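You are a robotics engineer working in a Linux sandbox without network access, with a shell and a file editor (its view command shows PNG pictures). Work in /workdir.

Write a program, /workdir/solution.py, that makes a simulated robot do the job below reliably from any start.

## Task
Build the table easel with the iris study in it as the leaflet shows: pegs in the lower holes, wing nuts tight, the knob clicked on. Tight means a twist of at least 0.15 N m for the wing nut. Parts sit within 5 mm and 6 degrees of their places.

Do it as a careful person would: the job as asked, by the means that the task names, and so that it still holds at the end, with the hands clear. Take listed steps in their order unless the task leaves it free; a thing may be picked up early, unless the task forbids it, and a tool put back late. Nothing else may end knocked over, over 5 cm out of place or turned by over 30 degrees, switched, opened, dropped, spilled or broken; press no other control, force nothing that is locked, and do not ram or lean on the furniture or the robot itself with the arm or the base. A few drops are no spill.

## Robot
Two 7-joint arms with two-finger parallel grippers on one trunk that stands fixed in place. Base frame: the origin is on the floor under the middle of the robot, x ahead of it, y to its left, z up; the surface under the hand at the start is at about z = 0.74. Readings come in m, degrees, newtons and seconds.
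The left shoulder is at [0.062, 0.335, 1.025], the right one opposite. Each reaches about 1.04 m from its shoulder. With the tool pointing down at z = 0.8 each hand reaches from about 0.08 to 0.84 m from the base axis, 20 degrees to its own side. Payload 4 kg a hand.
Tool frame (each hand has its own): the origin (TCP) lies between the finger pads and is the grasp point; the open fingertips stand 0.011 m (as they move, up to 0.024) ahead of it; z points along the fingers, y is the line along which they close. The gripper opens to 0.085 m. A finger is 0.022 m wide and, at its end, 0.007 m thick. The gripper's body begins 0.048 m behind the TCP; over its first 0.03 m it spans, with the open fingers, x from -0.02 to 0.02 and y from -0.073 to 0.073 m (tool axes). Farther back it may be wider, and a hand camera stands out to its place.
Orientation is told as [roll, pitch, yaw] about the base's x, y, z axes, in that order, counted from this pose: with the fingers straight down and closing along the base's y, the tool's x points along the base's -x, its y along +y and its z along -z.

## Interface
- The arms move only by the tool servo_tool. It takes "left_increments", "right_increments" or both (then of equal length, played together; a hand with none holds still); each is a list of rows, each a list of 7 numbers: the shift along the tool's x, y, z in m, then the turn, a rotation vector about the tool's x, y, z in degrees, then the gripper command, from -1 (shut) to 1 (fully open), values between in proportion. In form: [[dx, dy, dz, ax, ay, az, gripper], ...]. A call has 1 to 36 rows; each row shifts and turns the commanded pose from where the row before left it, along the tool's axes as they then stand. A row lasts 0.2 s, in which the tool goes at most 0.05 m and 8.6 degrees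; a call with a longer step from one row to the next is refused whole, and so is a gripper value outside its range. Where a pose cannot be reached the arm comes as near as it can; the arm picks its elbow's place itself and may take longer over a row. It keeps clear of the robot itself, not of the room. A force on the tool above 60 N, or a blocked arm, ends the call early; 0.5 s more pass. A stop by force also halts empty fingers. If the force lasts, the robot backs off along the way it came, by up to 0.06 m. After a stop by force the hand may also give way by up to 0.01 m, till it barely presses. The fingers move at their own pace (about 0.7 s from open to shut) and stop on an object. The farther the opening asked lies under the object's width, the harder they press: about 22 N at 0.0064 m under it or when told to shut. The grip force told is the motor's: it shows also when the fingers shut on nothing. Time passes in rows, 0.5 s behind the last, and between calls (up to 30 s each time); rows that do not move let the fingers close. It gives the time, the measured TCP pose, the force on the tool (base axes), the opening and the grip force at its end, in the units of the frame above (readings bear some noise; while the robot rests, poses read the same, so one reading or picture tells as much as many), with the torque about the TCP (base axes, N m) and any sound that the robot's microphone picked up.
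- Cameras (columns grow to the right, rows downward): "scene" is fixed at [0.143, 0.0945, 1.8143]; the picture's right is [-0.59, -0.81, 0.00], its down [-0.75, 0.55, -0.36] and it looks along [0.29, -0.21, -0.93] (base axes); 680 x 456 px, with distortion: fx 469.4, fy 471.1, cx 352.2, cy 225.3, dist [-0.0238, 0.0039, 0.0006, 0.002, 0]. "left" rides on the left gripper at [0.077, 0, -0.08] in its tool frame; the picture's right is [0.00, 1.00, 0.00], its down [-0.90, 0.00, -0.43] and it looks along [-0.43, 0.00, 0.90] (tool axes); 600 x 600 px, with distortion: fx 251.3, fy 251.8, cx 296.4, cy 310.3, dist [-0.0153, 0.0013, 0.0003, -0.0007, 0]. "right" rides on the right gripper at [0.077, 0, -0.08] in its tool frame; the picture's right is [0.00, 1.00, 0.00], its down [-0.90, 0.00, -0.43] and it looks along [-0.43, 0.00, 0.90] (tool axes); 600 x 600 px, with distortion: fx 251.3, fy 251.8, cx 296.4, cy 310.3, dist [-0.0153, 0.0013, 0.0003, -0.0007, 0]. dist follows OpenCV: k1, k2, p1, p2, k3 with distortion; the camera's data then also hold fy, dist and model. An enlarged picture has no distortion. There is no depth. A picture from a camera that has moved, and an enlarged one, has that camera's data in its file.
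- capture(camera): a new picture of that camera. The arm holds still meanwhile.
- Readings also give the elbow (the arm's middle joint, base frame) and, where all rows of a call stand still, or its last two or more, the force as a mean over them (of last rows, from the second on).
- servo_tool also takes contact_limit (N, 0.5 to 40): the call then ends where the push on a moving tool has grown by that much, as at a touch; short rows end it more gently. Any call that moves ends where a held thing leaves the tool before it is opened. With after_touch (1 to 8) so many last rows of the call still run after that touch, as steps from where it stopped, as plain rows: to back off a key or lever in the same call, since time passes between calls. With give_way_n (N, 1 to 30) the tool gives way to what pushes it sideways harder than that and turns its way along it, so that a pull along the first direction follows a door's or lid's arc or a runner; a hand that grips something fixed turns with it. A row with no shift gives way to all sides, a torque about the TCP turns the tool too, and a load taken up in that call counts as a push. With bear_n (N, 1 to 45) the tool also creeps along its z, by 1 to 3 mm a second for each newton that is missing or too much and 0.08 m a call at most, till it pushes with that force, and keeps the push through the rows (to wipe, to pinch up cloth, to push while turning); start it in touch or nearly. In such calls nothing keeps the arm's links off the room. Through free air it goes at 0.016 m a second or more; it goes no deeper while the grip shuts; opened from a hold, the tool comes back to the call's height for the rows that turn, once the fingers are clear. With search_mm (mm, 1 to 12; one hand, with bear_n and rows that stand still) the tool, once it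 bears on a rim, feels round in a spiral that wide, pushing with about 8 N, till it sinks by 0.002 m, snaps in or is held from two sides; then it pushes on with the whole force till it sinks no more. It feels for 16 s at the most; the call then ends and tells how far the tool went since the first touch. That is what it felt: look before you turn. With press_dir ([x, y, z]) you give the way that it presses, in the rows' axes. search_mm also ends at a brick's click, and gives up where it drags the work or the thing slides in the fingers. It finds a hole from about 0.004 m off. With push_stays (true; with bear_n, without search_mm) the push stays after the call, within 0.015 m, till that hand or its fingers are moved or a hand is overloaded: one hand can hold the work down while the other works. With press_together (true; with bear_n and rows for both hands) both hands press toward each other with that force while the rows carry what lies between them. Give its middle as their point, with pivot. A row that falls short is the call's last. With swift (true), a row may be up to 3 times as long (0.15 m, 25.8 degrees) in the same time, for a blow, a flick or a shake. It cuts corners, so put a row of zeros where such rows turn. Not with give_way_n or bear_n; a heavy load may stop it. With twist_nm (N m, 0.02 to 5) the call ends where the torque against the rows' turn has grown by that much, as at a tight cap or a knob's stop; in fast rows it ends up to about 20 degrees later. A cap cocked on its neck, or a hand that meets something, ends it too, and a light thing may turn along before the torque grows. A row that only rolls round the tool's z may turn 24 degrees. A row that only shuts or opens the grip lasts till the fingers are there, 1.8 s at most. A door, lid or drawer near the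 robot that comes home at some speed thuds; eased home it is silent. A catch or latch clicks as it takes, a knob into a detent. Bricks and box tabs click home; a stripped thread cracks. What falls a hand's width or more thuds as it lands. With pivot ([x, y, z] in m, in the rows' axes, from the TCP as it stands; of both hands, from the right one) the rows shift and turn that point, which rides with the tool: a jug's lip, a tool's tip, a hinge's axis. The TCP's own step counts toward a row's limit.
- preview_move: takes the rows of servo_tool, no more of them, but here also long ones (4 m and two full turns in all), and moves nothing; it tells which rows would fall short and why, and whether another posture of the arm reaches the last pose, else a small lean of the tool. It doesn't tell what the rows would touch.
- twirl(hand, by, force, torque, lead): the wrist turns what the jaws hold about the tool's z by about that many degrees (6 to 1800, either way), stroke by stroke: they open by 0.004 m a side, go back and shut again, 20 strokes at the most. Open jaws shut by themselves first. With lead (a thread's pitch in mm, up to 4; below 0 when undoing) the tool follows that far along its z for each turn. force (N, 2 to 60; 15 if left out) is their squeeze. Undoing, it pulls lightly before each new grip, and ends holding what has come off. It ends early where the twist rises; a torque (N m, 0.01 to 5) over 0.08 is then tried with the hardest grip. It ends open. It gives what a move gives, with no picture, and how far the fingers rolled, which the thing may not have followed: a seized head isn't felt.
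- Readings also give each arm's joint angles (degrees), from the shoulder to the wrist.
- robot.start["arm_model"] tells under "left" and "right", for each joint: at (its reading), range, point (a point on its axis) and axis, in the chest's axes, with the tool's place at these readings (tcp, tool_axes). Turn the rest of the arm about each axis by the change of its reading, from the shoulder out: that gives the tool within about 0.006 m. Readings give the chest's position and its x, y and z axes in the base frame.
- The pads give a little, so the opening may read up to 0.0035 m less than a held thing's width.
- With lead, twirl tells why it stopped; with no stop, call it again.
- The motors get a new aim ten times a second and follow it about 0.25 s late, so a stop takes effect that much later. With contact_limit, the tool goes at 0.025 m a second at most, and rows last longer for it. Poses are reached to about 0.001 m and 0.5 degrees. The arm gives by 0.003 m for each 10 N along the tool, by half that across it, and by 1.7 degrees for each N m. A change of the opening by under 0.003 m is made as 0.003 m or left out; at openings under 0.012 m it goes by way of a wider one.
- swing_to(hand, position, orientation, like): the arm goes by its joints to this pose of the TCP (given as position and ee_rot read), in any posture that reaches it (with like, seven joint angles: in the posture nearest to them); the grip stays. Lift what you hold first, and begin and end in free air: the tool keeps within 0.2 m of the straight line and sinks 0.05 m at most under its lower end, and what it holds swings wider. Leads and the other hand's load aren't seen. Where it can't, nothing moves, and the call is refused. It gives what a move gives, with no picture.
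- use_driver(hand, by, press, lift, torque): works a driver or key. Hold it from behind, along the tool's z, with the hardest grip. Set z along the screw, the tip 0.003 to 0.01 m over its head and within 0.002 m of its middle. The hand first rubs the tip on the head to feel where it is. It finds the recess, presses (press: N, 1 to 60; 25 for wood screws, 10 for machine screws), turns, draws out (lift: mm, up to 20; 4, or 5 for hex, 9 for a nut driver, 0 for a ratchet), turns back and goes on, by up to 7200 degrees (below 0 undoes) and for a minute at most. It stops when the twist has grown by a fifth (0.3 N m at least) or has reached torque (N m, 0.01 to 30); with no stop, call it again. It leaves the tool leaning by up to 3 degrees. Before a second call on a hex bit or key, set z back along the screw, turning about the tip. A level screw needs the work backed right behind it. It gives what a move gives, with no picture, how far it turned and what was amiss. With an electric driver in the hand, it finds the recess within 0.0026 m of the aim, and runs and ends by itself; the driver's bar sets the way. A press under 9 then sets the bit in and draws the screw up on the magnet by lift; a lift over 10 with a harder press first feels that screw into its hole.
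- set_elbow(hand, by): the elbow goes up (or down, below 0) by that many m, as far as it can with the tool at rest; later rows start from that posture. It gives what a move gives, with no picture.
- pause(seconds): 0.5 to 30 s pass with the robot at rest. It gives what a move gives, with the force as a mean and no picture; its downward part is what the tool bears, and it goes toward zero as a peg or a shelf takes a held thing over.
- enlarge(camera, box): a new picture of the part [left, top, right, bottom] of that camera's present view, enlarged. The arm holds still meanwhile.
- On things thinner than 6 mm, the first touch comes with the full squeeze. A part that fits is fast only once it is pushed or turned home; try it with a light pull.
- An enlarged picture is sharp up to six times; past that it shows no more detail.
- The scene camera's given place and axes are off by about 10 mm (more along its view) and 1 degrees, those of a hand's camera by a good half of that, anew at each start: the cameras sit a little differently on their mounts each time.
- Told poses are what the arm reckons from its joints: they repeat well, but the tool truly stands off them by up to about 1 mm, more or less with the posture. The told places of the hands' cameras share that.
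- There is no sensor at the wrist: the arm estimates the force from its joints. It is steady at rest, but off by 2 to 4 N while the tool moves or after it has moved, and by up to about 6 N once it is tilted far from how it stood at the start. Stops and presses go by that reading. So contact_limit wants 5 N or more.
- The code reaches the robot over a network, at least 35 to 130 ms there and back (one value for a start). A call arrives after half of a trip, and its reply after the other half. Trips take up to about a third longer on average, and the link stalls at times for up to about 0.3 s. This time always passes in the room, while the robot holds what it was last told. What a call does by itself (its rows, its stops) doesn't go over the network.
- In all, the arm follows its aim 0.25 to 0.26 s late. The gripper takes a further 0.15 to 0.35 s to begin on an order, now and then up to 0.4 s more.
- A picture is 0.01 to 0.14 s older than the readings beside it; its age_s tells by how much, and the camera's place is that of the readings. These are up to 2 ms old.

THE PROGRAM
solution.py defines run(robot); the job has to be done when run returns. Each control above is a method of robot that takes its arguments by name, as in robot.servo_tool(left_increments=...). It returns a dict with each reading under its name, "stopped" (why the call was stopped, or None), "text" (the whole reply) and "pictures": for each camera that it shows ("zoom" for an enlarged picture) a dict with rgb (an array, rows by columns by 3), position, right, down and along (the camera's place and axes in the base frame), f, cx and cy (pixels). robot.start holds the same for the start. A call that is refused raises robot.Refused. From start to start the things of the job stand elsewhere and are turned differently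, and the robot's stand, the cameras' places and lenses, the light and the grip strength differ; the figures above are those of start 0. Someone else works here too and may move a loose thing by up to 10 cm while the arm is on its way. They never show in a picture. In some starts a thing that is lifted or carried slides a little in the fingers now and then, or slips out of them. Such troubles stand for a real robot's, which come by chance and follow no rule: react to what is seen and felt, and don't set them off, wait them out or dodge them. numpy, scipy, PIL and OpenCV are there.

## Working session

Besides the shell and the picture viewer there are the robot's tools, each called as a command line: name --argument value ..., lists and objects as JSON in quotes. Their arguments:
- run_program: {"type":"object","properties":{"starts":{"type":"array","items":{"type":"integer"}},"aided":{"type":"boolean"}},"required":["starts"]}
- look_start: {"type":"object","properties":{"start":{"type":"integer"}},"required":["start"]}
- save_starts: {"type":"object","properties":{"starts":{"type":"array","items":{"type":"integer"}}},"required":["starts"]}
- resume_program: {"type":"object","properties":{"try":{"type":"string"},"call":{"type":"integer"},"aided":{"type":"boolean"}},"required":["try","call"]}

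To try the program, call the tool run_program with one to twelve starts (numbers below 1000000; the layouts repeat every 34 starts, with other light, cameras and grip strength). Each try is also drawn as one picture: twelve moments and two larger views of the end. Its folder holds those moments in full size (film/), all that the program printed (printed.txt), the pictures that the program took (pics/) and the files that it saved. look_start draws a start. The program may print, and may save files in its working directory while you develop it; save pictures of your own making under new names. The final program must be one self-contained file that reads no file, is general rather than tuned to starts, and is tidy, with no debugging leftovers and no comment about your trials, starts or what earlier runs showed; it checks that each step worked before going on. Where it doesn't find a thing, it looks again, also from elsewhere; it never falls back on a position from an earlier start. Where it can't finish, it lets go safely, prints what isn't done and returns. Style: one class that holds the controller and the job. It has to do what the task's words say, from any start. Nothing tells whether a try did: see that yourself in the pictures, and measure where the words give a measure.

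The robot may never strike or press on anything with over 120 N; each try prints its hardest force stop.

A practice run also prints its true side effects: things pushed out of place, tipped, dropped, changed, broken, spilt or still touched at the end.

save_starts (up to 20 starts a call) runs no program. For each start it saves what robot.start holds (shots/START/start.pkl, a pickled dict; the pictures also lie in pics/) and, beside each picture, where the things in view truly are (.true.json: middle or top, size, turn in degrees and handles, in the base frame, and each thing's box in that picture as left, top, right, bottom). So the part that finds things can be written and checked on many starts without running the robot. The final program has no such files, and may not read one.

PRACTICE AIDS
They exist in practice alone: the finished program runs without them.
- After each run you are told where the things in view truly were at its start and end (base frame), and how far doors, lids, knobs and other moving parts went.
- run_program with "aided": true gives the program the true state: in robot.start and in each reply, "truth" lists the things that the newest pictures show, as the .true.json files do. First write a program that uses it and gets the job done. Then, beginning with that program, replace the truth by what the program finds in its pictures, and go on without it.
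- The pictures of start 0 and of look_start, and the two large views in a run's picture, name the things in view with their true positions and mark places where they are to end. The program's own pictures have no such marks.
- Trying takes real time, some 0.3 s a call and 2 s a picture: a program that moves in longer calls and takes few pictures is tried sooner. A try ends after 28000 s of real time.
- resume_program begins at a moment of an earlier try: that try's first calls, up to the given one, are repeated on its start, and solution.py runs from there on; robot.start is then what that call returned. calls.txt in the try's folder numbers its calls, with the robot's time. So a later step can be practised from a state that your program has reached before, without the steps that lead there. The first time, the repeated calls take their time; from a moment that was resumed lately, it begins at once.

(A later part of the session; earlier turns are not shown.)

```bash
cd /workdir; sed -n 1,330p src/s_handle.py
```

```text
    # ------------------------------------------------------------ taking parts and laying them down

    def pick(self, move):
        """Takes a part from the table and lifts it."""
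        hand, part, opening = move.hand, move.part, min(move.width + FINGER_ROOM, WIDE_OPEN)
        self.park(self.other(hand))
        hand.opening = min(hand.opening, opening)
        planned = part.pose @ move.tool
        self.travel(hand, moved(planned, LIFT * UP), move.pick)
        if not self.look_over(hand, part):
            raise Trouble(f'the {part.name} lies otherwise than it seemed')
        self.glance()
        part.shunned.append((hand, move.tool))
        tool = part.pose @ move.tool
        way = [moved(tool, height * UP) for height in (0.05, 0.03, 0.015, 0.0)]
        gap = clearance(placed(hand_boxes(move.width, FINGER_ROOM), way), self.obstacles(part)).min()
        if gap < -0.0007 or track(hand.arm, self.joints(hand), way) is None:
            raise Trouble(f'the {part.name} has to be taken in another way')
        hand.opening, hand.escape = opening, [way[1], hand.aim]
        self.run_through(hand, [hand.aim, *straight(hand.aim, way[0], 0.02), *straight(way[0], way[1], 0.007)])
        graze = GRAZE * is_by_wings(move)
        if self.push(hand, moved(tool, -graze * UP)) > 0.003 + graze:
            raise Trouble(f'the fingers met something on their way to the {part.name}')
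        if not self.grip(move, Record(pose=part.pose, grasp=move.tool, joints=move.pick)):
            self.lose(part)
            raise Trouble(f'the {part.name} did not come between the fingers')
        self.run_through(hand, [moved(hand.aim, height * UP) for height in (0.004, 0.01, 0.025, 0.045, LIFT)])
        hand.escape = []

    def grip(self, move, origin):
        """Shuts the fingers on a part, which may be laid back at its origin; tells whether it has come between them."""
        hand, opening = move.hand, move.hand.opening
        for asked in (move.width - 0.005, 0.0) if is_by_wings(move) else (0.0,):
            self.set_jaws(hand, asked)
            if not -0.0035 < self.reading(hand, 'opening') - move.width < 0.002:
                self.set_jaws(hand, opening)
                return False
        slip = inverse(self.tool(hand)) @ move.part.pose @ move.tool
        hand.hold = nudge((slip[0, 3], 0, slip[2, 3], 0, rotation_vector(slip[:3, :3])[1], 0)) @ inverse(move.tool)
        hand.load, hand.width, hand.origin = move.part, move.width, origin
        return True

    def hand_over(self, move):
        """Lets one hand pick a part up and hold it out, and the other take it."""
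        giver, hand, part = move.giving.hand, move.hand, move.part
        self.pick(move.giving)
        self.travel(giver, move.giving.goal @ move.giving.tool, move.giving.place)
        if not self.check_hold(giver):
            raise Trouble(f'the {part.name} sits askew in the fingers')
        self.set_jaws(hand, move.width + 2 * FINGER_ROOM)
        self.travel(hand, part.pose @ move.tool @ shift(0, 0, -LIFT), move.pick)
        view = self.picture(hand, apply(part.pose, corners(part.sort.form.bounds)), 20)
        self.refit([view], [part], shift(*self.centre(part)), (1.5, 1.5, 1.5, 0.7, 0.7, 0.7), [], 0.004)
        tool, hand.escape = part.pose @ move.tool, [hand.aim]
        gap = clearance(placed(hand_boxes(hand.opening), tool), placed(hand_boxes(giver.width), giver.aim)[0])[0]
        if (gap < 0.002 or self.push(hand, tool) > 0.003
                or not self.grip(move, Record(pose=move.goal, grasp=move.tool, joints=move.place))):
            raise Trouble(f'the {part.name} cannot be handed over')
        hand.escape = []
        self.let_go(giver, -LIFT * giver.aim[:3, 2])

    def fit_hold(self, hand, views):
        """Finds how a part sits in the fingers, where it may have slid or tipped; the first view is that hand's own."""
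        part, view = hand.load, views[0]
        part.pose = held = view.tool @ hand.hold
        pace = min(np.ptp(part.sort.form.bounds, axis=1).max() / 8, 0.008)
        tip = 13 if part.name == 'nut' else 7 if part.sort.small else 4
        starts = [shift(*way * pace) for way in np.array([(1, 0, 0), (-1, 0, 0), (0, 0, 1), (0, 0, -1)])]
        starts += [turn('y', side * tip * times) for times in (1, 2, 0.25, 0.5)[:2 * len(views)] for side in (-1, 1)]
        pads = view.tool @ shift(0, 0, fingertip(hand.width) - 0.008)
        roll = 8 if part.name == 'nut' and hand.width > 0.02 else 0.4
        for _ in range(3):
            pivot = frame(pads[:3, :3], self.centre(part)) if part.sort.small else pads
            result = self.refit(views, [part], pivot, (3, 0.4, 3, roll, 4, roll), starts, 0.6 * pace)
            if result.count <= 8 or result.share > (0.55 if part.sort.small else 0.72):
                break
            starts = [shift(x * pace, 0, z * pace) @ turn('y', angle * 2 * tip) for x, z, angle in self.random.normal(size=(20, 3))]
        if result.count > 8 and result.share < 0.45:
            part.pose = held
            return False
        part.pose = unrolled(part.pose, held) if part.name == 'nut' else part.pose
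        hand.hold = inverse(view.tool) @ part.pose
        return True

    def check_hold(self, hand, around=np.zeros((0, 3))):
        """Measures anew how a part sits in the fingers; returns the view if it can be made out."""
        points = apply(self.tool(hand) @ hand.hold, corners(hand.load.sort.form.bounds))
        view = self.picture(hand, np.vstack([points, around]), 20)
        return view if self.fit_hold(hand, [view]) else None

    def let_go(self, hand, way_out):
        part, hand.load = hand.load, None
        part.pose, hand.escape = self.tool(hand) @ hand.hold, [moved(hand.aim, way_out)]
        self.set_jaws(hand, hand.width + FINGER_ROOM)
        self.run_through(hand, [moved(hand.aim, way_out * share) for share in (0.06, 0.15, 0.3, 0.5, 0.75, 1)])
        hand.escape = []

    def lay(self, hand, goal, grasp, joints, lean=np.eye(4)):
        """Sets the held part down on the table, where it rights itself from its lean."""
        part = hand.load
        self.bring(hand, moved(goal @ grasp, LIFT * UP), joints)
        tool = goal @ inverse(hand.hold) if self.check_hold(hand) else goal @ grasp
        if apart(tool, goal @ grasp)[1] > 15 or track(hand.arm, self.joints(hand), straight(hand.aim, tool)) is None:
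            tool = goal @ grasp
        spare = min(lowest(placed(hand_boxes(hand.width), tool))[0] - FLOOR_ROOM,
                    lowest(placed(part.sort.form.hull, tool @ hand.hold))[0] + 0.001) - self.height
        tool, hand.escape = moved(tool, -min(spare, 0.001) * UP), [hand.aim]
        above = moved(tool, 0.05 * UP)
        self.run_through(hand, straight(hand.aim, above) + straight(above, moved(tool, 0.02 * UP), 0.015))
        self.push(hand, tool)
        self.let_go(hand, LIFT * UP)
        drift = self.centre(part) - apply(goal, part.sort.form.middle)
        part.pose, part.layings = moved(goal @ inverse(lean), drift * (1, 1, 0)), part.layings + 1
        self.look_over(hand, part)

    def shove(self, move):
        """Pushes a part along the table; afterwards it has to be found anew."""
        hand, part, (above, start, end) = move.hand, move.part, move.way
        self.bring(hand, above, move.pick)
        planned = self.centre(part)
        self.look_over(hand, part)
        self.set_jaws(hand, 0.0)
        start, hand.escape = moved(start, self.centre(part) - planned), [above]
        part.shoves += 1
        if self.push(hand, start) > 0.003:
            raise Trouble(f'the fingers met something on their way to the {part.name}')
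        hand.escape = [start, above]
        self.push(hand, end)
        self.run_through(hand, straight(hand.aim, start, 0.02) + straight(start, above, 0.02))
        part.pose, hand.escape = move.goal, []
        self.set_jaws(hand, WIDE_OPEN)
        self.lose(part)

    # ------------------------------------------------------------ seating a part

    def level(self):
        """Draws the measured easel toward its true form, standing flat on the table."""
        flat = shift(*self.site[:2, 3], self.height) @ turn('z', heading(self.site[:3, 0]))
        for part, step in zip(self.built(), LEAFLET):
            local = inverse(self.site) @ part.pose
            part.pose = flat @ (local if part.name == 'nut' else between(step.seat, local, 0.5))
        self.site, self.cover = flat, None

    def target(self, step):
        """The easel's frame as the parts that take a step's part tell it."""
        frames = [self.parts[number].pose @ inverse(LEAFLET[number].seat) for number, _ in step.mates]
        if len(frames) == 1:
            return frames[0]
        points = [apply(each, point) for each, (_, point) in zip(frames, step.mates)]
        return shift(*np.mean(points, 0)) @ turn('z', heading(points[1] - points[0])) @ shift(*-step.mouth)

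    def before_seat(self, move, offset):
        """The tool's pose with the held part at an offset from its seat."""
        return self.target(move.step) @ shift(*offset) @ move.step.seat @ move.turn @ inverse(move.hand.hold)

    def entries(self, step):
        """Points round the places where a step's part enters the easel."""
        return np.concatenate([apply(self.site, point + corners(block(60, 60, 60))) for _, point in step.mates])

    def easel_groups(self):
        return [(self.built(), self.site, PLAY['sole'])] + [
            ([part], part.pose @ shift(0, 0, 0.02 * (part.name in ('upright', 'mast'))), PLAY[part.name])
            for part in self.built()[1:]]

    def side_views(self, move):
        """A view of a part's way into its seat from the other hand, if that keeps watch."""
        points = apply(self.site, move.step.mouth + corners(block(170, 60, 260)))
        return [self.picture(move.watch, points, 0)] if move.watch else []

    def measure(self, move, unrest=0.15, shove=0.0):
        """Measures the held part and the easel together, adding to what the last pictures told.

        Meanwhile the parts may have used that share of their play, and the easel may have been shoved so far.
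        """
        hand, part = move.hand, move.part
        points = apply(self.tool(hand) @ hand.hold, corners(part.sort.form.bounds))
        tall = np.ptp(points[:, 2]) > 0.1
        view = self.picture(hand, np.vstack([self.entries(move.step), points[:0] if tall else points]))
        part.pose, views = view.tool @ hand.hold, [view, *self.side_views(move)]
        if shove:
            lever = np.sign(move.step.seat[0, 3]) * 0.185
            starts = [turn('z', np.degrees(way / lever)) for way in np.linspace(shove, 0, 3, endpoint=False)]
            self.refit([view], self.built(), self.site @ shift(-0.62 * lever), (1, 1, 0, 0, 0, 0.4), starts, 0.002)
        if move.watch:
            for each, eye in self.adjust(views, self.easel_groups(), 0.005).eyes:
                each.pose = eye
            self.fit_hold(hand, views)
        groups = [([part], view.tool, (1.5, 0.4, 1.5, 0.4, 2, 0.4))] + self.easel_groups()
        if self.cover is not None:
            groups = [(members, pivot, np.multiply(spread, unrest if k else 0.4))
                      for k, (members, pivot, spread) in enumerate(groups)]
        result = self.adjust(views, groups, 0.003, self.cover)
        count, share = result.seen[id(part)]
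        if count > (60 if tall else 25) and share < (0.45 if part.sort.small else 0.68) and not move.watch:
            if not self.fit_hold(hand, views):
                raise Trouble(f'the {part.name} sits askew in the fingers')
            result = self.adjust(views, groups, 0.003, self.cover)
        self.accept(result)
        self.cover, hand.hold = result.cover, inverse(view.tool) @ part.pose
        return result

    def post_watch(self, move):
        """Brings the other hand to where its camera shows how the held part leans in the fingers; None if it can't."""
        hand, watch, point = move.hand, self.other(move.hand), apply(self.site, move.step.mouth)
        seated = self.before_seat(move, (0, 0, 0))
        path = track(hand.arm, self.joints(hand), straight(hand.aim, seated) + straight(seated, moved(seated, move.exit)))
        if path is None:
            return None
        swept = np.concatenate([self.arm_boxes(hand, joints) for joints in path])
        fixed = np.concatenate([self.obstacles(), swept])

        def drawback(tools):
            eyes = (tools @ watch.camera)[:, :3, 3]
            facing = np.abs(unit(eyes - point) @ hand.aim[:3, 1])
            lines = np.array([[shift(*dot) for dot in np.linspace(point, eye, 8)] for eye in eyes])
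            dots = placed(np.zeros((1, 3, 2)), lines).reshape(len(eyes), -1, 5, 3)
            seen = clearance(dots, self.arm_boxes(hand)) > 0.015
            return np.where(seen & (facing > 0.45), 8 * (1 - facing), np.inf)

        spots = [self.viewpoint([watch], point, far, (40, 55, 70, 85), fixed, drawback) for far in (0.22, 0.29, 0.37)]
        for spot in sorted(filter(None, spots), key=lambda spot: spot.cost):
            try:
                self.travel(watch, spot.pose, spot.joints)
            except Trouble as trouble:
                print(f'A look is left out: {trouble}.')
                continue
            self.set_jaws(watch, WIDE_OPEN)
            if clearance(self.arm_boxes(watch)[None], swept)[0] > 0.01:
                return watch
        self.park(watch)
        return None

    def across(self, step):
        """The two directions across a part's way into its seat, and the direction out of it."""
        out = self.site[:3, :3] @ unit(step.leads[0])
        return np.array([self.site[:3, 0], np.cross(out, self.site[:3, 0])]), out

    def insight(self, move, tool):
        """For each part that takes the held one, how much a picture from this pose would tell of its place."""
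        hand, step = move.hand, move.step
        view = Record(**{**vars(hand.lens), 'pose': tool @ hand.camera @ hand.mount,
                         'blockers': [(hand_boxes(hand.width)[:9], tool, 0.0),
                                      (move.part.sort.form.solids, tool @ hand.hold, -0.001)]})
        tables = []
        for number, point in step.mates:
            mate = self.parts[number]
            others = [(part.sort.form.solids, part.pose, -0.0004) for part in self.built() if part is not mate]
            samples = edge_samples(view, mate.sort.form, mate.pose, others, 3)
            points = apply(mate.pose, samples.points)
            near = np.linalg.norm(points - apply(self.site, point), axis=1) < 0.045
            rows = np.array([((project(view, points + MM * side) - samples.uv) * samples.normal).sum(1)[near]
                             for side in self.across(step)[0]])
            tables.append(rows @ rows.T)
        return np.array(tables)

    def peek(self, move):
        """Where the held part hides the places it has to enter, looks at them from beside."""
        hand, step = move.hand, move.step
        known = self.insight(move, hand.aim)

        def doubt(tables):
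            return (1 / (1 + np.linalg.eigvalsh(tables))).sum()

        if np.linalg.eigvalsh(known).min() > 6:
            return
        outer = self.before_seat(move, step.leads[-1])
        self.run_through(hand, straight(hand.aim, outer, 0.015))
        fixed = np.concatenate([self.obstacles(move.part), self.arm_boxes(self.other(hand))])
        choices = []
        for x, y in itertools.product((-0.14, -0.07, 0, 0.07, 0.14), (-0.06, 0, 0.06)):
            pose = moved(outer, self.site[:3, :3] @ (x, y, 0))
            way = straight(outer, pose, 0.01)
            path = track(hand.arm, self.joints(hand), way[3::4] + way[-1:])
            boxes = np.concatenate([placed(hand_boxes(hand.width), way), placed(move.part.sort.form.hull, way @ hand.hold)], 1)
            if path is not None and path[:, 3].min() > 15 and clearance(boxes, fixed).min() > 0.01:
                choices.append((pose, self.insight(move, pose)))
        for _ in range(2):
            pose, tables = min(choices, key=lambda choice: doubt(known + choice[1]), default=(outer, 0))
            if np.linalg.eigvalsh(known).min() > 6 or doubt(known + tables) > 0.7 * doubt(known):
                break
            self.run_through(hand, straight(hand.aim, outer, 0.03) + straight(outer, pose, 0.03))
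            hand.escape, known = [outer], known + tables
            self.measure(move)
        self.run_through(hand, straight(hand.aim, self.before_seat(move, step.leads[-1]), 0.03))

    def approach(self, move):
        """Brings the held part before its seat, and measures both."""
        hand, step = move.hand, move.step
        lead = self.site[:3, :3] @ step.leads[-1]
        self.travel(hand, moved(move.goal @ move.tool, lead), move.place)
        self.level()
        view = self.check_hold(hand, self.entries(step))
        if view is None:
            raise Trouble(f'the {move.part.name} sits askew in the fingers')
        self.find_easel(view, self.site[:3, 3])
        self.level()
        way = [self.before_seat(move, offset) for offset in (*step.leads[::-1], (0, 0, 0))]
        if (clearance(placed(hand_boxes(hand.width), way), self.obstacles(move.part)).min() < -0.002
                or track(hand.arm, self.joints(hand), straight(hand.aim, way[1]) + straight(*way[1:])) is None):
            raise Trouble(f'the {move.part.name} cannot be seated as it sits in the fingers')
        hand.escape = [way[0]]
        self.run_through(hand, straight(hand.aim, way[0], 0.01))
        move.watch = self.post_watch(move) if step.name in ('mast', 'study') else None
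        if not move.watch:
            self.run_through(hand, straight(way[0], way[1], 0.01))
        self.measure(move)
        if not move.watch:
            self.peek(move)
        self.run_through(hand, straight(hand.aim, self.before_seat(move, step.leads[0]), 0.01))

    def off_entries(self, move):
        """How far the held part is from its seat, at each of the places where it enters."""
        entries = apply(self.target(move.step), [point for _, point in move.step.mates])
        return entries - apply(self.before_seat(move, (0, 0, 0)) @ inverse(self.tool(move.hand)), entries)

    def off_seat(self, move):
        """How far the held part is from its seat, where it has the longest way to go."""
        return max(self.off_entries(move), key=self.across(move.step)[1].dot)

    def drive(self, move, offset):
        """Pushes the held part gently along its way, so far off its middle; returns where it caught, if it did.

        A peg that catches shoves the light easel along unfelt. So it goes in by stages, with a look after each.
        """
        hand, peg, out = move.hand, move.step.name == 'peg', self.across(move.step)[1]
        for stage in (0.012, 0.006, -0.0005) if peg else (-0.002,):
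            self.push(hand, moved(self.before_seat(move, (0, 0, 0)), offset + stage * out))
            off = self.off_seat(move)
            if off @ out < max(stage, 0) + move.step.slack:
```

```bash
cd /workdir; sed -n 330,660p src/s_handle.py; cat src/t_job.py
```

```text
            if off @ out < max(stage, 0) + move.step.slack:
                self.measure(move, 0.7, 0.006 * peg)
                if self.off_seat(move) @ out < max(stage, 0) + move.step.slack + 0.001 * (not peg):
                    continue
                off += out * ((self.off_seat(move) - off) @ out)
            back = np.linalg.norm(move.step.leads[0]) - self.off_seat(move) @ out if peg else 0.005
            self.run_through(hand, straight(hand.aim, moved(hand.aim, back * out), 0.005))
            self.measure(move, 0.7, -0.006 * peg)
            return off
        return None

    def first_belief(self, move):
        """For each of the OFFSETS, how likely it is that the seat lies so far off where it was measured."""
        eye = (move.hand.aim @ move.hand.camera)[:3, 3]
        sight = self.across(move.step)[0] @ unit(apply(self.site, move.step.mates[0][1]) - eye)
        doubt = 0.00087 ** 2 * (np.eye(2) + 2 * np.outer(sight, sight))
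        return (1 + (OFFSETS @ np.linalg.inv(doubt) * OFFSETS).sum(2)) ** -2.5

    @staticmethod
    def best_offset(belief):
        chance = ndimage.gaussian_filter(ndimage.uniform_filter(belief, 11), 2.5)
        return OFFSETS.reshape(-1, 2)[chance.argmax()]

    @staticmethod
    def would_fit(place):
        """For each of the OFFSETS of the seat and both directions, whether a part at this place would fit in."""
        return 1 / (1 + np.exp((np.abs(OFFSETS - place) - 0.0005) / 0.0001))

    def slanted(self, move, end, offset, heights):
        """The tool's pose with the ledge's two holes so high over the uprights' tops, and that of one end at an offset."""
        step = move.step
        holes = [apply(self.parts[number].pose @ inverse(LEAFLET[number].seat), point) + height * MM * UP
                 for (number, point), height in zip(step.mates, heights)]
        holes[end] += offset
        along = unit(holes[1] - holes[0])
        side = unit(np.cross(UP, along))
        ledge = frame(np.column_stack([along, side, np.cross(along, side)]), holes[end] - along * step.mates[end][1][0])
        return ledge @ inverse(move.hand.hold)

    def thread(self, move):
        """Brings the ledge over the uprights one end after the other, for they may stand too far apart or too close."""
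        hand, step, sides = move.hand, move.step, self.across(move.step)[0]
        beliefs, end = [self.first_belief(move) for _ in step.mates], 0
        hand.escape = [self.before_seat(move, lead) for lead in step.leads]
        for _ in range(16):
            offset = self.best_offset(beliefs[end])
            ready, goal = (self.slanted(move, end, offset @ sides, heights) for heights in LEDGE_SLANTS[end:end + 2])
            stirs = (0, 1, 0, 1, 0) if end else (5, 2, -1, 5, 2, -1, 3)
            self.run_through(hand, [moved(ready, more * MM * UP) for more in stirs])
            self.push(hand, goal)
            place = offset + sides @ (self.tool(hand) - goal)[:3, 3]
            self.measure(move, 0.7)
            over = self.off_entries(move)[:, 2] > step.mates[0][1][2] - step.seat[2, 3] - 0.002
            if not over.any():
                self.push(hand, self.slanted(move, 0, np.zeros(3), (-18, -18)))
                return
            if over.argmax() == end:
                beliefs[end] *= (1 - 0.8 * self.would_fit(place).prod(2)) * (1 - 0.35 * self.would_fit(offset).prod(2))
                self.run_through(hand, [self.slanted(move, end, offset @ sides, LEDGE_SLANTS[end])] * 2)
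            end = over.argmax()
        raise Trouble('the ledge does not go over the uprights')

    def lined_up(self, move, mouth, height):
        """The tool's pose with the mast's end so high over a slot's mouth, and the mast in line with the rail's slot."""
        rail = self.parts[RAIL].pose
        up = unit(rail[:3, 3] - mouth) if mouth[2] < rail[2, 3] else UP
        side = unit(np.cross(up, rail[:3, 0]))
        mast = frame(np.column_stack([np.cross(side, up), side, up]), mouth + height * up)
        return mast @ move.turn @ inverse(move.hand.hold)

    def sink(self, move):
        """Lowers the mast through the slots of the rail, the ledge and the sole, one after the other."""
        hand, sides = move.hand, self.across(move.step)[0]
        hand.escape = [self.before_seat(move, lead) for lead in move.step.leads]
        for number, depth in ((RAIL, 0.008), (LEDGE, 0.008), (0, 0.021)):
            part, belief = self.parts[number], self.first_belief(move)

            def mouth(offset=(0, 0)):
                return apply(part.pose, (0, 0, part.sort.form.bounds[2, 1])) + offset @ sides

            if number != RAIL:
                self.push(hand, self.lined_up(move, mouth(), 0.008))
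            self.measure(move, 0.7)
            for _ in range(10):
                offset = self.best_offset(belief)
                self.run_through(hand, [self.lined_up(move, mouth(offset), height * MM) for height in (8, 8, 5, 3)])
                self.push(hand, self.lined_up(move, mouth(offset), -depth))
                place = move.part.pose[:3, 3] - mouth()
                self.measure(move, 0.7)
                if move.part.pose[2, 3] < mouth()[2] - depth + 0.004:
                    break
                belief *= (1 - 0.8 * self.would_fit(sides @ place).prod(2)) * (1 - 0.35 * self.would_fit(offset).prod(2))
                self.run_through(hand, [moved(hand.aim, 0.005 * UP)])
                self.measure(move, 0.7)
            else:
                raise Trouble(f'the mast does not go through the {part.name}')

    def insert(self, move):
        """Brings the held part into its seat; where it catches, tries the likeliest place beside."""
        hand, step = move.hand, move.step
        sides, out = self.across(step)
        belief = self.first_belief(move)
        self.measure(move)
        if step.name == 'ledge':
            self.thread(move)
        for attempt in range(5 if step.name == 'peg' else 9):
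            offset = self.best_offset(belief)
            aim = moved(self.before_seat(move, (0, 0, 0)), offset @ sides + out * (self.off_seat(move) @ out))
            hand.escape = [self.before_seat(move, lead) for lead in step.leads]
            for stirs in [(5, 5, 2, -1), (5, 5, 2, -1), (3, 3)][bool(attempt):] if step.name != 'ledge' else ():
                self.run_through(hand, [moved(aim, out * more * MM) for more in stirs])
            caught = self.drive(move, offset @ sides)
            if caught is None:
                return
            for fits, weight in ((self.would_fit(sides @ caught), 0.8), (self.would_fit(offset), 0.35)):
                if step.name != 'foot':
                    belief *= 1 - weight * fits.prod(2)
                elif caught @ out > NOTCH_CATCH:
                    belief *= 1 - weight * fits[..., 0]
                else:
                    belief *= 1 - weight * (1 - fits[..., 0] * (1 - fits[..., 1]))
        raise Trouble(f'the {move.part.name} does not go into its seat')

    def enter(self, part):
        """Counts a part as built in."""
        number = self.number(part)
        self.parts[number], self.parts[self.done] = self.parts[self.done], part
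        seat = self.site @ LEAFLET[self.done].seat
        if part.name != 'nut':
            part.pose = min(part.pose @ part.sort.alike, key=lambda pose: apart(pose, seat)[1])
        if part.name not in ('nut', 'peg'):
            part.pose = moved(part.pose, (seat[2, 3] - part.pose[2, 3]) * UP)
        self.done += 1
        if self.done in PEG_CHECKS:
            for peg in self.parts[PEGS]:
                peg.fast = False

    def strike_off(self, part):
        """Takes the part that was last built in for lost."""
        self.lose(part)
        self.done -= 1

    def seat(self, move):
        hand, part = move.hand, move.part
        self.approach(move)
        (self.sink if part.name == 'mast' else self.insert)(move)
        self.let_go(hand, move.exit)
        self.enter(part)
        view = self.picture(hand, apply(part.pose, corners(part.sort.form.bounds + (-0.03, 0.03))))
        if not self.is_seated([view, *self.side_views(move)]):
            raise Trouble(f'the {part.name} is not seen in its seat')

    def is_seated(self, views):
        """Measures the easel in the views; tells whether nothing speaks against its last part being in its seat."""
        part, step = self.built()[-1], LEAFLET[self.done - 1]
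        for least in (0.4, 0.65):
            result = self.adjust(views, self.easel_groups(), 0.003)
            count, share = result.seen[id(part)]
            if share > least if count >= 12 else least < 0.5:
                self.accept(result)
                if np.linalg.norm((part.pose - self.site @ step.seat)[:2, 3]) < 0.005:
                    return True
            if part.name != 'nut':
                part.pose = self.site @ step.seat
        return False

    # ------------------------------------------------------------ making fast

    def see_from_above(self, hand, part):
        """Measures the easel and a part on its top; returns the part's height in the easel."""
        view = self.picture(hand, apply(part.pose, corners(block(70, 70, (-20, 30)))))
        self.find_easel(view, part.pose[:3, 3])
        for heights, angles in (((0,), (-30, -15, 15, 30)), ((-3, 0, 3), range(0, 180, 15))):
            starts = [shift(z=z * MM) @ turn('z', angle) for z in heights for angle in (angles if part.name == 'nut' else (0,))]
            share = self.refit([view], [part], part.pose, (0.7, 0.7, 1.5, 0, 0, 8), starts, 0.002).share
            if share > 0.45:
                break
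        if share < 0.33:
            self.strike_off(part)
            raise Trouble(f'the {part.name} is not seen in its seat')
        return (inverse(self.site) @ part.pose)[2, 3]

    def tighten(self, nut):
        """Turns a wing nut down with the pads as paddles, half a turn a stroke, till the twist is well over what is asked."""
        def spot():
            return np.array([*nut.pose[:2, 3], self.site[2, 3] + PADDLE_HEIGHT])

        def centred():
            """The pose straight over the nut, with the tool's heading as it is."""
            return shift(*spot()) @ turn('z', heading(-hand.aim[:3, 0])) @ frame(FINGERS_DOWN) @ shift(0, 0, -fingertip(0.01))

        wings = heading(nut.pose[:3, 0])
        stand = self.from_above(spot(), (wings, wings + 180), self.obstacles(nut), CLEAR_OF_WINGS, (-140, 45))
        if stand is None:
            raise Trouble('the nut is out of reach from above')
        hand = stand.hand
        self.bring(hand, moved(stand.pose, 0.025 * UP), stand.joints)
        self.set_jaws(hand, CLEAR_OF_WINGS)
        self.see_from_above(hand, nut)
        hand.escape = [hand.aim]
        self.run_through(hand, [moved(centred(), 0.018 * UP)])
        if self.push(hand, centred()) > 0.003:
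            raise Trouble('the fingers met something beside the nut')
        self.set_jaws(hand, PADDLE_OPENING)
        strokes, wary, squeeze, turned = 0, 0, 0.0, max(90 + self.joints(hand)[6] * hand.arm.signs[6], 0)
        for _ in range(120):
            if turned > (230 if wary else 170):
                strokes, turned = strokes + 1, turned - 180
                nut.pose = (shift(*nut.pose[:2, 3], max(nut.pose[2, 3] - 0.0005, self.site[2, 3] + TIGHT_HEIGHT))
                            @ turn('z', heading(hand.aim[:3, 0]) + 32))
                back = [(0, CLEAR_OF_WINGS)] + [(-22.5, CLEAR_OF_WINGS)] * 8
                if strokes % 4 == 1:
                    self.twist(hand, back)
                    self.see_from_above(hand, nut)
                    self.run_through(hand, [moved(centred(), 0.003 * UP), centred()])
                    back = []
                self.twist(hand, back + [(0, PADDLE_OPENING)])
            if self.reading(hand, 'opening') > 0.028:
                turned += self.twist(hand, [(0, CLEAR_OF_WINGS)] + [(23, CLEAR_OF_WINGS)] * 3 + [(0, PADDLE_OPENING)])[0]
                continue
            if wary:
                angle, stopped = self.twist(hand, [(5, PADDLE_OPENING), (0, PADDLE_OPENING)])
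            else:
                rows = int((180 - turned) / 20.5) + 1
                angle, stopped = self.twist(hand, [((180 - turned) / rows, PADDLE_OPENING)] * rows, twist_nm=0.25)
            squeeze, turned = self.reading(hand, 'gripper_force'), turned + angle
            if squeeze > TIGHT_SQUEEZE or strokes > 20:
                break
            if stopped:
                self.follow(hand, [centred()])
            wary = 4 if stopped or squeeze > 1.6 else max(wary - 1, 0)
        nut.pose = shift(*nut.pose[:2, 3], self.site[2, 3] + TIGHT_HEIGHT) @ turn('z', heading(hand.aim[:3, 0]) + 38)
        self.set_jaws(hand, CLEAR_OF_WINGS)
        self.run_through(hand, straight(hand.aim, moved(hand.aim, 0.03 * UP), 0.01))
        hand.escape = []
        if self.see_from_above(hand, nut) > TIGHT_HEIGHT + 0.002 or squeeze <= TIGHT_SQUEEZE:
            raise Trouble('the nut is not tight yet')
        nut.fast = True

    def peg_pusher(self, number, dip, around):
        """The best hand, opening, posture and way (in the easel's frame) for one fingertip to reach a peg's end."""
        end = apply(LEAFLET[number].seat, (0, -0.0035, 0.02))
        turns = np.array([turn('z', 90 + yaw) @ turn('y', 90 + pitch) @ turn('z', roll) for yaw, pitch, roll
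                          in itertools.product(range(-75, 76, 15), range(5, 46, 10), range(0, 360, 30))])
        near = np.concatenate([placed(KINDS[step.name].form.body, step.seat @ shift(z=-0.002 * (step.name == 'ledge')))[0]
                               for step in LEAFLET if step is not LEAFLET[number]])
        best = Record(cost=np.inf)
        for opening in (0.0, 0.036, 0.06, WIDE_OPEN):
            boxes, tools = hand_boxes(opening), turns.copy()
            pad = corners(boxes[0]) @ tools[:, :3, :3].swapaxes(1, 2)
            foremost = pad[..., 1:2] > pad[..., 1:2].max(1, keepdims=True) - 0.0005
            tools[:, :3, 3] = end - (pad * foremost).sum(1) / foremost.sum(1)
            ways = np.array([shift(*offset) @ tools for offset in np.array([(0, -55, 10), (0, -15, -dip), PEG_PAST]) * MM])
            gap = np.full(len(tools), 0.005)
            for k in (2, 1, 0):
                gap = np.min([gap, clearance(placed(boxes, ways[k]), near, 0.005), lowest(placed(boxes, ways[k])) - 0.005,
                              clearance(placed(boxes, self.site @ ways[k]), around) - 0.005], 0)
                ways, gap = ways[:, gap > 0.001], gap[gap > 0.001]
            for hand in self.hands if len(gap) else ():
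                first, last = (postures(hand.arm, self.site @ ways[k]) for k in (0, -1))
                cost = np.max([strain(hand.arm, q) + 99 * ~(np.abs(q - first).max(2) < 45) for q in (first, last)], 0)
                cost += np.abs(np.nan_to_num(first) - self.joints(hand)).max(2) / 200 + (0.006 / gap)[:, None]
                for i, k in zip(*np.unravel_index(np.argsort(cost, None)[:40], cost.shape)):
                    links = link_boxes(hand.arm, np.nan_to_num([first[i, k], last[i, k]]))[:, 1:]
                    if (cost[i, k] < min(best.cost, 50) and clearance(links, around).min() > 0.02
                            and lowest(links).min() > self.height + 0.02):
                        best = Record(cost=cost[i, k], hand=hand, opening=opening, way=ways[:, i], joints=first[i, k])
        return best if np.isfinite(best.cost) else None

    def push_home(self, peg):
        """Pushes a peg back that has crept out under the ledge; once it is home, the easel gives way."""
        others = np.concatenate([*self.fixtures.values()] + [hull_at(part.sort, part.pose) for part in self.loose()])
        stand = first_of(self.peg_pusher(self.number(peg), dip, others) for dip in PEG_DIPS)
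        if stand is None:
            print('A peg is out of reach under the ledge and is left as it was put in.')
            peg.fast = True
            return
        hand, seat = stand.hand, LEAFLET[self.number(peg)].seat
        hand.opening = stand.opening
        self.bring(hand, self.site @ stand.way[0], stand.joints)
        around = apply(self.site @ shift(*seat[:3, 3]), corners(block(120, 100, 120)))
        self.find_easel(self.picture(hand, around), self.site[:3, 3])
        way = self.site @ stand.way
        hand.escape = [way[1], way[0]]
        self.run_through(hand, straight(hand.aim, way[0], 0.01) + straight(way[0], way[1], 0.01))
        self.go(hand, way[2], 0.003, contact_limit=2 * TOUCH)
        pushed = self.tool(hand)
        self.run_through(hand, straight(hand.aim, way[1], 0.005) + straight(way[1], way[0], 0.02))
        hand.escape = []
        self.find_easel(self.picture(hand, around), apply(self.site, (-0.6 * seat[0, 3], 0, 0)))
        short = (stand.way[2] - inverse(self.site) @ pushed)[1, 3] - PEG_PAST[1] * MM
        if short > 0.002:
            for each in self.parts[PEGS]:
                each.fast = False
            raise Trouble('the peg is not home')
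        peg.fast = True

    def click_on(self, knob):
        """Presses the knob down with the shut fingertips till it clicks."""
        def spot():
            return apply(knob.pose, (0, 0, knob.sort.form.bounds[2, 1]))

        stand = self.from_above(spot(), range(0, 360, 15), self.obstacles(knob), 0.0)
        if stand is None:
            raise Trouble('the knob is out of reach from above')
        hand, planned = stand.hand, spot()
        self.bring(hand, moved(stand.pose, 0.025 * UP), stand.joints)
        self.see_from_above(hand, knob)
        self.set_jaws(hand, 0.0)
        pose, hand.escape = moved(stand.pose, spot() - planned), [hand.aim]
        self.run_through(hand, [moved(pose, height * UP) for height in (0.02, 0.012, 0.005)])
        self.push(hand, moved(pose, -0.002 * UP))
        for _ in range(14):
            if self.clicked or self.reading(hand, 'force')[2] > 32:
                break
            self.run_through(hand, [moved(hand.aim, -0.0015 * UP)] * 3)
        pressed = self.reading(hand, 'force')[2] > 32
        self.run_through(hand, straight(hand.aim, hand.escape[0], 0.01))
        hand.escape = []
        self.set_jaws(hand, CLEAR_OF_WINGS)
        self.see_from_above(hand, knob)
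        if not self.clicked and not pressed:
            raise Trouble('the knob has not clicked')
        knob.fast = True

    # ------------------------------------------------------------ the job

    def advance(self):
        """Does the next thing that brings the easel on."""
        part = next((part for part in self.built()[::-1] if not part.fast), None)
        if part:
            self.unsure = part
            {'nut': self.tighten, 'knob': self.click_on, 'peg': self.push_home}[part.name](part)
            self.unsure = None
            return
        name = LEAFLET[self.done].name
        if any(part.last is not None for part in self.missing()) or all(part.name != name for part in self.loose()):
            self.search()
        if all(part.name != name for part in self.loose()):
            self.spent[self.done] += PATIENCE // 4
            self.unsure = self.done and next(part for part in self.missing() if part.name == name)
            for part in self.loose():
                self.lose(part)
            raise Trouble(f'the {name} is not to be found')
        if self.site is None:
            self.choose_site()
            return
        move = self.plan()
        if move.tool is None:
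            self.shove(move)
            return
        (self.hand_over if move.giving else self.pick)(move)
        if move.step and self.done:
            self.clicked, self.unsure = False, move.part
            self.seat(move)
            self.unsure = None
        else:
            self.lay(move.hand, move.goal, move.tool, move.place, move.lean)
            if move.step:
                self.enter(move.part)
                self.site = move.part.pose
        move.part.shunned = []

    def back_off(self):
        """Draws the hands out of where they are, and lays what they hold back where it came from."""
        for hand in sorted(self.hands, key=lambda hand: hand.load is not None):
            way, hand.escape = hand.escape, []
            if way and hand.load is None and self.reading(hand, 'gripper_force') > 1:
                self.set_jaws(hand, self.reading(hand, 'opening') + FINGER_ROOM)
            if not all(self.push(hand, pose) < 0.012 for pose in way) and hand.load is not None:
                part = hand.load
                self.let_go(hand, -LIFT * hand.aim[:3, 2])
                self.lose(part)
            if hand.load is not None:
                self.lay(hand, hand.origin.pose, hand.origin.grasp, hand.origin.joints)

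    def set_down(self, hand):
        """Lowers what a hand still holds till it touches, and lets go of it there."""
        if hand.load is not None:
            self.push(hand, moved(hand.aim, (self.height - hand.aim[2, 3]) * UP))
            self.let_go(hand, LIFT * UP)

    def relocate(self, views):
        """Finds the easel in the views, wherever near its site it has been shoved; tells how well it shows."""
        spots = plane_grid(self.site[:3, 3], 0.12, 0.003).reshape(-1, 3)
        yaws, starts = heading(self.site[:3, 0]) + np.arange(-36, 37, 1.5), []
        for view, (part, step) in itertools.product(views, zip(self.built()[:3], LEAFLET)):
            stuff = foreground(view, part.sort.tone, (), self.height)
            places = best_places(view, stuff, outline_of(part.sort, step.seat), spots, yaws, 2)
            starts += [inverse(self.site) @ place for place, _ in places]
        self.level()
        return self.refit(views, self.built(), self.site, (4, 4, 1, 0, 0, 3), starts, 0.006).share

    def review(self):
        """Looks at the easel from two sides, to tell whether its last part has left it or the next has fallen in."""
        height = max(self.centre(part)[2] for part in self.built())
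        views = self.look_around(self.hands, np.array([*self.site[:2, 3], (height + self.height) / 2]), 0.3, [(20, 40)] * 2)
        last, doubted, self.unsure = self.built()[-1], self.unsure, None
        for peg in self.parts[PEGS] if self.done > RAIL else ():
            peg.fast = False
        if not views:
            return
        checked = last.fast and (last is doubted or not last.sort.small and self.number(doubted) >= self.done)
        if self.relocate(views) < 0.5 and self.done == 1:
            self.strike_off(last)
            self.site = None
            return
        if self.done > 1 and checked and not self.is_seated(views):
            self.strike_off(last)
            doubted = last
        if self.done < len(LEAFLET) and doubted.pose is None and doubted.name == LEAFLET[self.done].name:
            self.look_in_seat(doubted, views)

    def look_in_seat(self, part, views):
        """Looks for a missing part in its seat, where it counts as built in, and then askew near it."""
        step, nut = LEAFLET[self.done], part.name == 'nut'
        part.pose = seat = self.target(step) @ step.seat
        result = self.refit(views, [part], seat, PLAY[step.name], [turn('z', a) for a in range(15, 180, 15) if nut], 0.003)
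        if (result.count > 20 and result.share > (0.3 if nut and part.last is None else 0.65)
                and np.linalg.norm((part.pose - seat)[:2, 3]) < 0.005):
            part.last = None
            self.enter(part)
        elif part.sort.small:
            part.pose = None
        else:
            part.pose = seat
            self.find_propped(part, views)

    def is_finished(self):
        return self.done == len(LEAFLET) and all(part.fast for part in self.parts)

    def build(self):
        """Builds the easel; after a trouble it backs off, looks again and goes on, as long as its patience lasts."""
        tasks = [self.survey]
        while (tasks or not self.is_finished()) and max(self.spent) < PATIENCE:
            task = tasks.pop(0) if tasks else self.advance
            self.spent[self.done] += 1
            try:
                task()
            except Exception as trouble:
                print(f'With {self.done} parts in place: {trouble}.')
                tasks = [self.back_off] + [self.survey] * ('unseen' in self.fixtures) + [self.review] * bool(self.unsure)

    def finish(self):
        """Lets go of everything, clears the hands away and tells what is not done."""
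        for hand, task in itertools.product(self.hands, (lambda _: self.back_off(), self.set_down, self.park)):
            try:
                task(hand)
            except Exception as trouble:
                print(f'While clearing away: {trouble}.')
        undone = [part.name for number, part in enumerate(self.parts) if number >= self.done or not part.fast]
        print('Not done: ' + ', '.join(undone) + '.' if undone else 'The easel is built.')


def run(robot):
    builder = EaselBuilder(robot)
    builder.build()
    builder.finish()
```

```bash
cd /workdir; cat src/b_arm.py; sed -n 236,252p src/o_plan.py
```

```text
# ---------------------------------------------------------------- the arms

def spins(axis, angles):
    """Rotation matrices about y or z, for an array of angles in radians."""
    c, s, zero, one = np.cos(angles), np.sin(angles), np.zeros_like(angles), np.ones_like(angles)
    rows = (c, zero, s, zero, one, zero, -s, zero, c) if axis == 'y' else (c, -s, zero, s, c, zero, zero, zero, one)
    return np.stack(rows, -1).reshape(np.shape(angles) + (3, 3))


def make_arm(model, chest):
    """The arm's measures when it stands straight up, its joints turning about z and y by turns."""
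    back, points, axes = np.eye(4), [], []
    for at, point, axis in zip(model['at'], model['point'], model['axis']):
        points.append(apply(back, point))
        axes.append(back[:3, :3] @ axis)
        back = about(points[-1], turn(axes[-1], -at)) @ back
    tool = back @ frame(np.array(model['tool_axes']).T, model['tcp'])
    tool[:3, :3] = np.round(tool[:3, :3])
    return Record(shoulder=chest + (points[0][0], points[0][1], points[1][2]), range=np.array(model['range'], float),
                  signs=np.sign([a[2 - i % 2] for i, a in enumerate(axes)]), tool=tool[:3, :3],
                  offsets=(points[2][1] - points[0][1], points[4][1] - points[2][1]),
                  lengths=(points[3][2] - points[1][2], points[5][2] - points[3][2], tool[2, 3] - points[5][2]))


def forward(arm, joints):
    """Tool poses, elbows and wrists for an array of joint angles."""
    q = np.radians(np.asarray(joints, float) * arm.signs)
    upper = spins('z', q[..., 0]) @ spins('y', q[..., 1])
    rolled = upper @ spins('z', q[..., 2])
    fore = rolled @ spins('y', q[..., 3])
    hand = fore @ spins('z', q[..., 4]) @ spins('y', q[..., 5]) @ spins('z', q[..., 6])
    elbow = arm.shoulder + upper @ (0, arm.offsets[0], arm.lengths[0])
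    wrist = elbow + rolled[..., 1] * arm.offsets[1] + fore[..., 2] * arm.lengths[1]
    pose = np.zeros(q.shape[:-1] + (4, 4))
    pose[..., :3, :3], pose[..., :3, 3], pose[..., 3, 3] = hand @ arm.tool, wrist + hand[..., 2] * arm.lengths[2], 1
    return pose, elbow, wrist


ARM_ROLLS = np.arange(-120.0, 121.0, 20.0)


def postures(arm, poses, rolls=ARM_ROLLS):
    """Joint angles [pose, posture, joint] for each roll of the upper arm and both ways of the wrist; NaN if none."""
    (a, b), (upper, fore, hand) = arm.offsets, arm.lengths
    to = (poses[:, :3, 3] - poses[:, :3, 2] * hand - arm.shoulder)[:, None]
    q3 = np.radians(rolls * arm.signs[2])[None] + np.zeros((len(poses), 1))
    c3, s3 = np.cos(q3), np.sin(q3)
    with np.errstate(invalid='ignore'):
        rest = (to ** 2).sum(2) - a * a - b * b - upper ** 2 - fore ** 2 - 2 * a * b * c3
        q4 = np.arctan2(a * s3, upper) + arm.signs[3] * np.arccos(rest / (2 * fore * np.hypot(upper, a * s3)))
        x, y = fore * np.sin(q4) * c3 - b * s3, a + fore * np.sin(q4) * s3 + b * c3
        z = upper + fore * np.cos(q4)
        q2 = np.arccos(to[..., 2] / np.hypot(x, z)) - np.arctan2(x, z)
    q1 = np.arctan2(to[..., 1], to[..., 0]) - np.arctan2(y, np.cos(q2) * x + np.sin(q2) * z)
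    base = spins('z', q1) @ spins('y', q2) @ spins('z', q3) @ spins('y', q4)
    m = base.swapaxes(-1, -2) @ (poses[:, None, :3, :3] @ arm.tool.T)
    q5, q7 = np.arctan2(m[..., 1, 2], m[..., 0, 2]), np.arctan2(m[..., 2, 1], -m[..., 2, 0])
    q6 = np.arccos(np.clip(m[..., 2, 2], -1, 1))
    q = np.concatenate([np.stack([q1, q2, q3, q4, q5, q6, q7], -1),
                        np.stack([q1, q2, q3, q4, q5 + np.pi, -q6, q7 + np.pi], -1)], 1)
    return (np.degrees(q) * arm.signs + 180) % 360 - 180


def strain(arm, joints):
    """What a posture costs: little with the elbow up and the joints far from their ends, infinite beyond them."""
    q = np.nan_to_num(joints)
    room = np.minimum(q - arm.range[:, 0], arm.range[:, 1] - q)
    swing, lift = (np.radians(q[..., i] * arm.signs[i]) for i in (0, 1))
    inward = -arm.lengths[0] * np.sin(lift) * np.sin(swing) * np.sign(arm.shoulder[1])
    cost = ((np.maximum(25 - room, 0) / 20) ** 2).sum(-1) + (np.maximum(35 - q[..., 3], 0) / 20) ** 2
    cost += (np.maximum(25 - np.abs(q[..., 5]), 0) / 15) ** 2 + (np.maximum(15 - np.abs(q[..., 1]), 0) / 15) ** 2
    cost += (q[..., 2] / 110) ** 2 + 0.3 * (q[..., 5] < 0) + (np.maximum(inward - 0.22, 0) / 0.1) ** 2
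    cost += (np.maximum(0.08 - arm.lengths[0] * np.cos(lift), 0) / 0.1) ** 2
    usable = np.isfinite(joints).all(-1) & (room > 4).all(-1) & (q[..., 3] > 12) & (np.abs(q[..., 0]) < 130)
    return np.where(usable, cost, np.inf)


def track(arm, joints, poses):
    """The joint angles along the poses when the joints move as little as they can; None where they can't follow."""
    path = []
    for pose in poses:
        for _ in range(8):
            tools = forward(arm, joints + np.vstack([np.zeros(7), 0.01 * np.eye(7)]))[0]
            tools = np.concatenate([tools, pose[None]])
            spin = tools[1:, :3, :3] @ tools[0, :3, :3].T
            change = np.hstack([tools[1:, :3, 3] - tools[0, :3, 3],
                                0.15 * (spin[:, [2, 0, 1], [1, 2, 0]] - spin[:, [1, 2, 0], [2, 0, 1]])])
            if np.linalg.norm(change[7]) < 0.001:
                break
            slope = change[:7].T / 0.01
            joints = joints + slope.T @ np.linalg.solve(slope @ slope.T + 2e-8 * np.eye(6), change[7])
        else:
            return None
        if (joints < arm.range[:, 0] + 2).any() or (joints > arm.range[:, 1] - 2).any():
            return None
        path.append(joints)


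def straight(start, end, pace=0.04, spin=7.5):
    """Poses on the straight way from one pose to another, so many metres and degrees apart at the most."""
    distance, angle = apart(start, end)
    count = int(max(np.ceil(distance / pace - 1e-6), np.ceil(angle / spin - 1e-6), 1))
    return [between(start, end, (i + 1) / count) for i in range(count)]


def by_joints(arm, start, end):
    """Joint angles on the straight way between two postures, so close that the tool takes one row for each."""
    tools = forward(arm, np.linspace(start, end, 41))[0]
    cosines = (np.einsum('nij,nij->n', tools[1:, :3, :3], tools[:-1, :3, :3]) - 1) / 2
    rows = np.maximum(np.linalg.norm(np.diff(tools[:, :3, 3], axis=0), axis=1) / 0.045,
                      np.degrees(np.arccos(np.clip(cosines, -1, 1))) / 8)
    rows = np.cumsum(np.append(0, np.maximum(rows, np.abs(end - start).max() / 40 / 12) + 1e-6))
    shares = np.interp(np.linspace(0, rows[-1], int(rows[-1]) + 2)[1:], rows, np.linspace(0, 1, 41))
    return start + shares[:, None] * (end - start)


# ---------------------------------------------------------------- keeping clear

def fingertip(opening):
    """How far the fingertips stand ahead of the TCP."""
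    return 0.0243 - 0.057 + np.sqrt(0.057 ** 2 - (opening / 2 - 0.005) ** 2)


def hand_boxes(opening, wider=0.0):
    """The hand in its tool frame: the pads, the fingers' backs, knuckles and links, the body, camera and wrist.

    The fingers' boxes also hold them when they are opened so much wider.
    """
    inner, outer = opening / 2 / MM, (opening + wider) / 2 / MM
    tip, root = fingertip(opening) / MM, fingertip(opening + wider) / MM - 38
    finger = [(22, (inner, outer + 7), (root, tip)), (17, (inner + 7, outer + 14), (root, tip - 6)),
              (40, (inner + 1, outer + 34), (root - 20, tip - 38)),
              (40, (min(inner + 1, 20), 71 + outer / 7), (-93, -39))]
    return np.array([block(x, sorted((side * y[0], side * y[1])), z) for x, y, z in finger for side in (-1, 1)]
                    + [block(46, 88, (-104, -45)), block(82, 82, (-255, -98)), block((-59, -30), 40, (-126, -80)),
                       block((60, 105), 40, (-122, -76)), block((35, 70), 18, (-132, -98)),
                       block((30, 83), 96, (-177, -133)), block(110, 110, (-365, -255))])


def placed(boxes, poses):
    """Boxes at each of the poses as [pose, box, 5, 3]: three axes, the middle and the half sizes."""
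    poses = np.reshape(poses, (-1, 4, 4))
    out = np.empty((len(poses), boxes.shape[-3], 5, 3))
    out[:, :, :3] = poses[:, None, :3, :3].swapaxes(-1, -2)
    out[:, :, 3] = boxes.mean(-1) @ poses[:, :3, :3].swapaxes(-1, -2) + poses[:, None, :3, 3]
    out[:, :, 4] = (boxes[..., 1] - boxes[..., 0]) / 2
    return out


def hull_at(sort, pose):
    return placed(sort.form.hull, pose)[0]


def grown(boxes, by):
    boxes = boxes.copy()
    boxes[..., 4, :] += by
    return boxes


def as_blockers(boxes, slack):
    """Placed boxes as things that block a view: each with its extents, its pose and how much smaller it counts."""
    return [(np.stack([-box[4], box[4]], 1)[None], frame(box[:3].T, box[3]), slack) for box in boxes]


def link_boxes(arm, joints):
    """Boxes round the upper arm and the forearm, for each posture."""
    _, elbow, wrist = forward(arm, np.reshape(joints, (-1, 7)))
    ends = [np.broadcast_to(arm.shoulder, elbow.shape), elbow, wrist]
    out = np.empty((len(elbow), 2, 5, 3))
    for i, radius in enumerate((0.06, 0.052)):
        along = unit(ends[i + 1] - ends[i])
        side = unit(np.cross(along, (0.01, 0.02, 1.0)))
        out[:, i, 0], out[:, i, 1], out[:, i, 2] = side, np.cross(along, side), along
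        out[:, i, 3], out[:, i, 4] = (ends[i] + ends[i + 1]) / 2 + 0.02 * along, radius
        out[:, i, 4, 2] = np.linalg.norm(ends[i + 1] - ends[i], axis=1) / 2 + 0.03
    return out


def clearance(movers, fixed, far=0.05):
    """For each set of moving boxes, a lower bound of its distance to the fixed boxes; below 0 where they overlap."""
    least = np.full(len(movers), far)
    if not len(fixed) or not len(movers):
        return least
    if len(movers) > 400:
        return np.concatenate([clearance(movers[k:k + 400], fixed, far) for k in range(0, len(movers), 400)])
    radius = np.linalg.norm(movers[..., 4, :], axis=-1)
    local = (movers[..., 3, :].reshape(-1, 3) @ fixed[:, :3].reshape(-1, 3).T).reshape(radius.shape + (-1, 3))
    outside = np.maximum(np.abs(local - np.einsum('nij,nj->ni', fixed[:, :3], fixed[:, 3])) - fixed[:, 4], 0)
    k, m, n = np.nonzero((outside ** 2).sum(-1) < (radius[..., None] + far) ** 2)
    a, b = movers[k, m], fixed[n]
    axes = np.concatenate([a[:, :3], b[:, :3], np.cross(a[:, :3, None], b[:, None, :3]).reshape(-1, 9, 3)], 1)
    length = np.linalg.norm(axes, axis=2)
    gap = np.abs(axes @ (a[:, 3] - b[:, 3])[..., None])
    for box in (a, b):
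        gap = gap - np.abs(axes @ box[:, :3].swapaxes(1, 2)) @ box[:, 4, :, None]
    np.minimum.at(least, k, np.where(length > 1e-3, gap[..., 0] / np.maximum(length, 1e-3), -1).max(1, initial=-1))
    return least


def lowest(movers):
    """The height of the lowest corner of each set of boxes."""
    return (movers[..., 3, 2] - (np.abs(movers[..., :3, 2]) * movers[..., 4, :]).sum(-1)).min(-1)
        poses[:, :3, :3] = Rotation.random(len(poses), random_state=self.random).as_matrix()
        poses[:, :3, 3] = (self.random.uniform((0.36, -0.15, 0.9), (0.62, 0.15, 1.2), (len(poses), 3))
                           - poses[:, :3, :3] @ part.sort.form.middle)
        ways = [np.array([grasp @ shift(0, 0, -back) for back in (0, LIFT / 2, LIFT)]) for grasp in grasps]
        joints = [postures(hand.arm, poses @ way[0]) for hand, way in zip(hands, ways)]
        strains = np.array([strain(hand.arm, each) + np.abs(np.nan_to_num(each) - hand.rest.joints).max(2) / 150
                            for hand, each in zip(hands, joints)])
        costs = strains.min(2).sum(0) + 5 * (poses[:, 2, 3] - self.height)
        for i in np.argsort(costs)[:12]:
            paths = [track(hand.arm, each[i, cost[i].argmin()], poses[i] @ way) if np.isfinite(costs[i]) else None
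                     for hand, each, cost, way in zip(hands, joints, strains, ways)]
            if all(path is not None for path in paths):
                first, second = ([self.arm_boxes(hand, each) for each in path] for hand, path in zip(hands, paths))
                boxes = np.concatenate([*first, *second, hull_at(part.sort, poses[i])])[None]
                if (min(clearance(boxes, fixed)[0], lowest(boxes)[0] - self.height) > 0.03
                        and clearance(np.array(first)[:, 9:], second[0]).min() > 0.015
                        and clearance(np.array(second)[:, 9:], first[0]).min() > 0.015):
```

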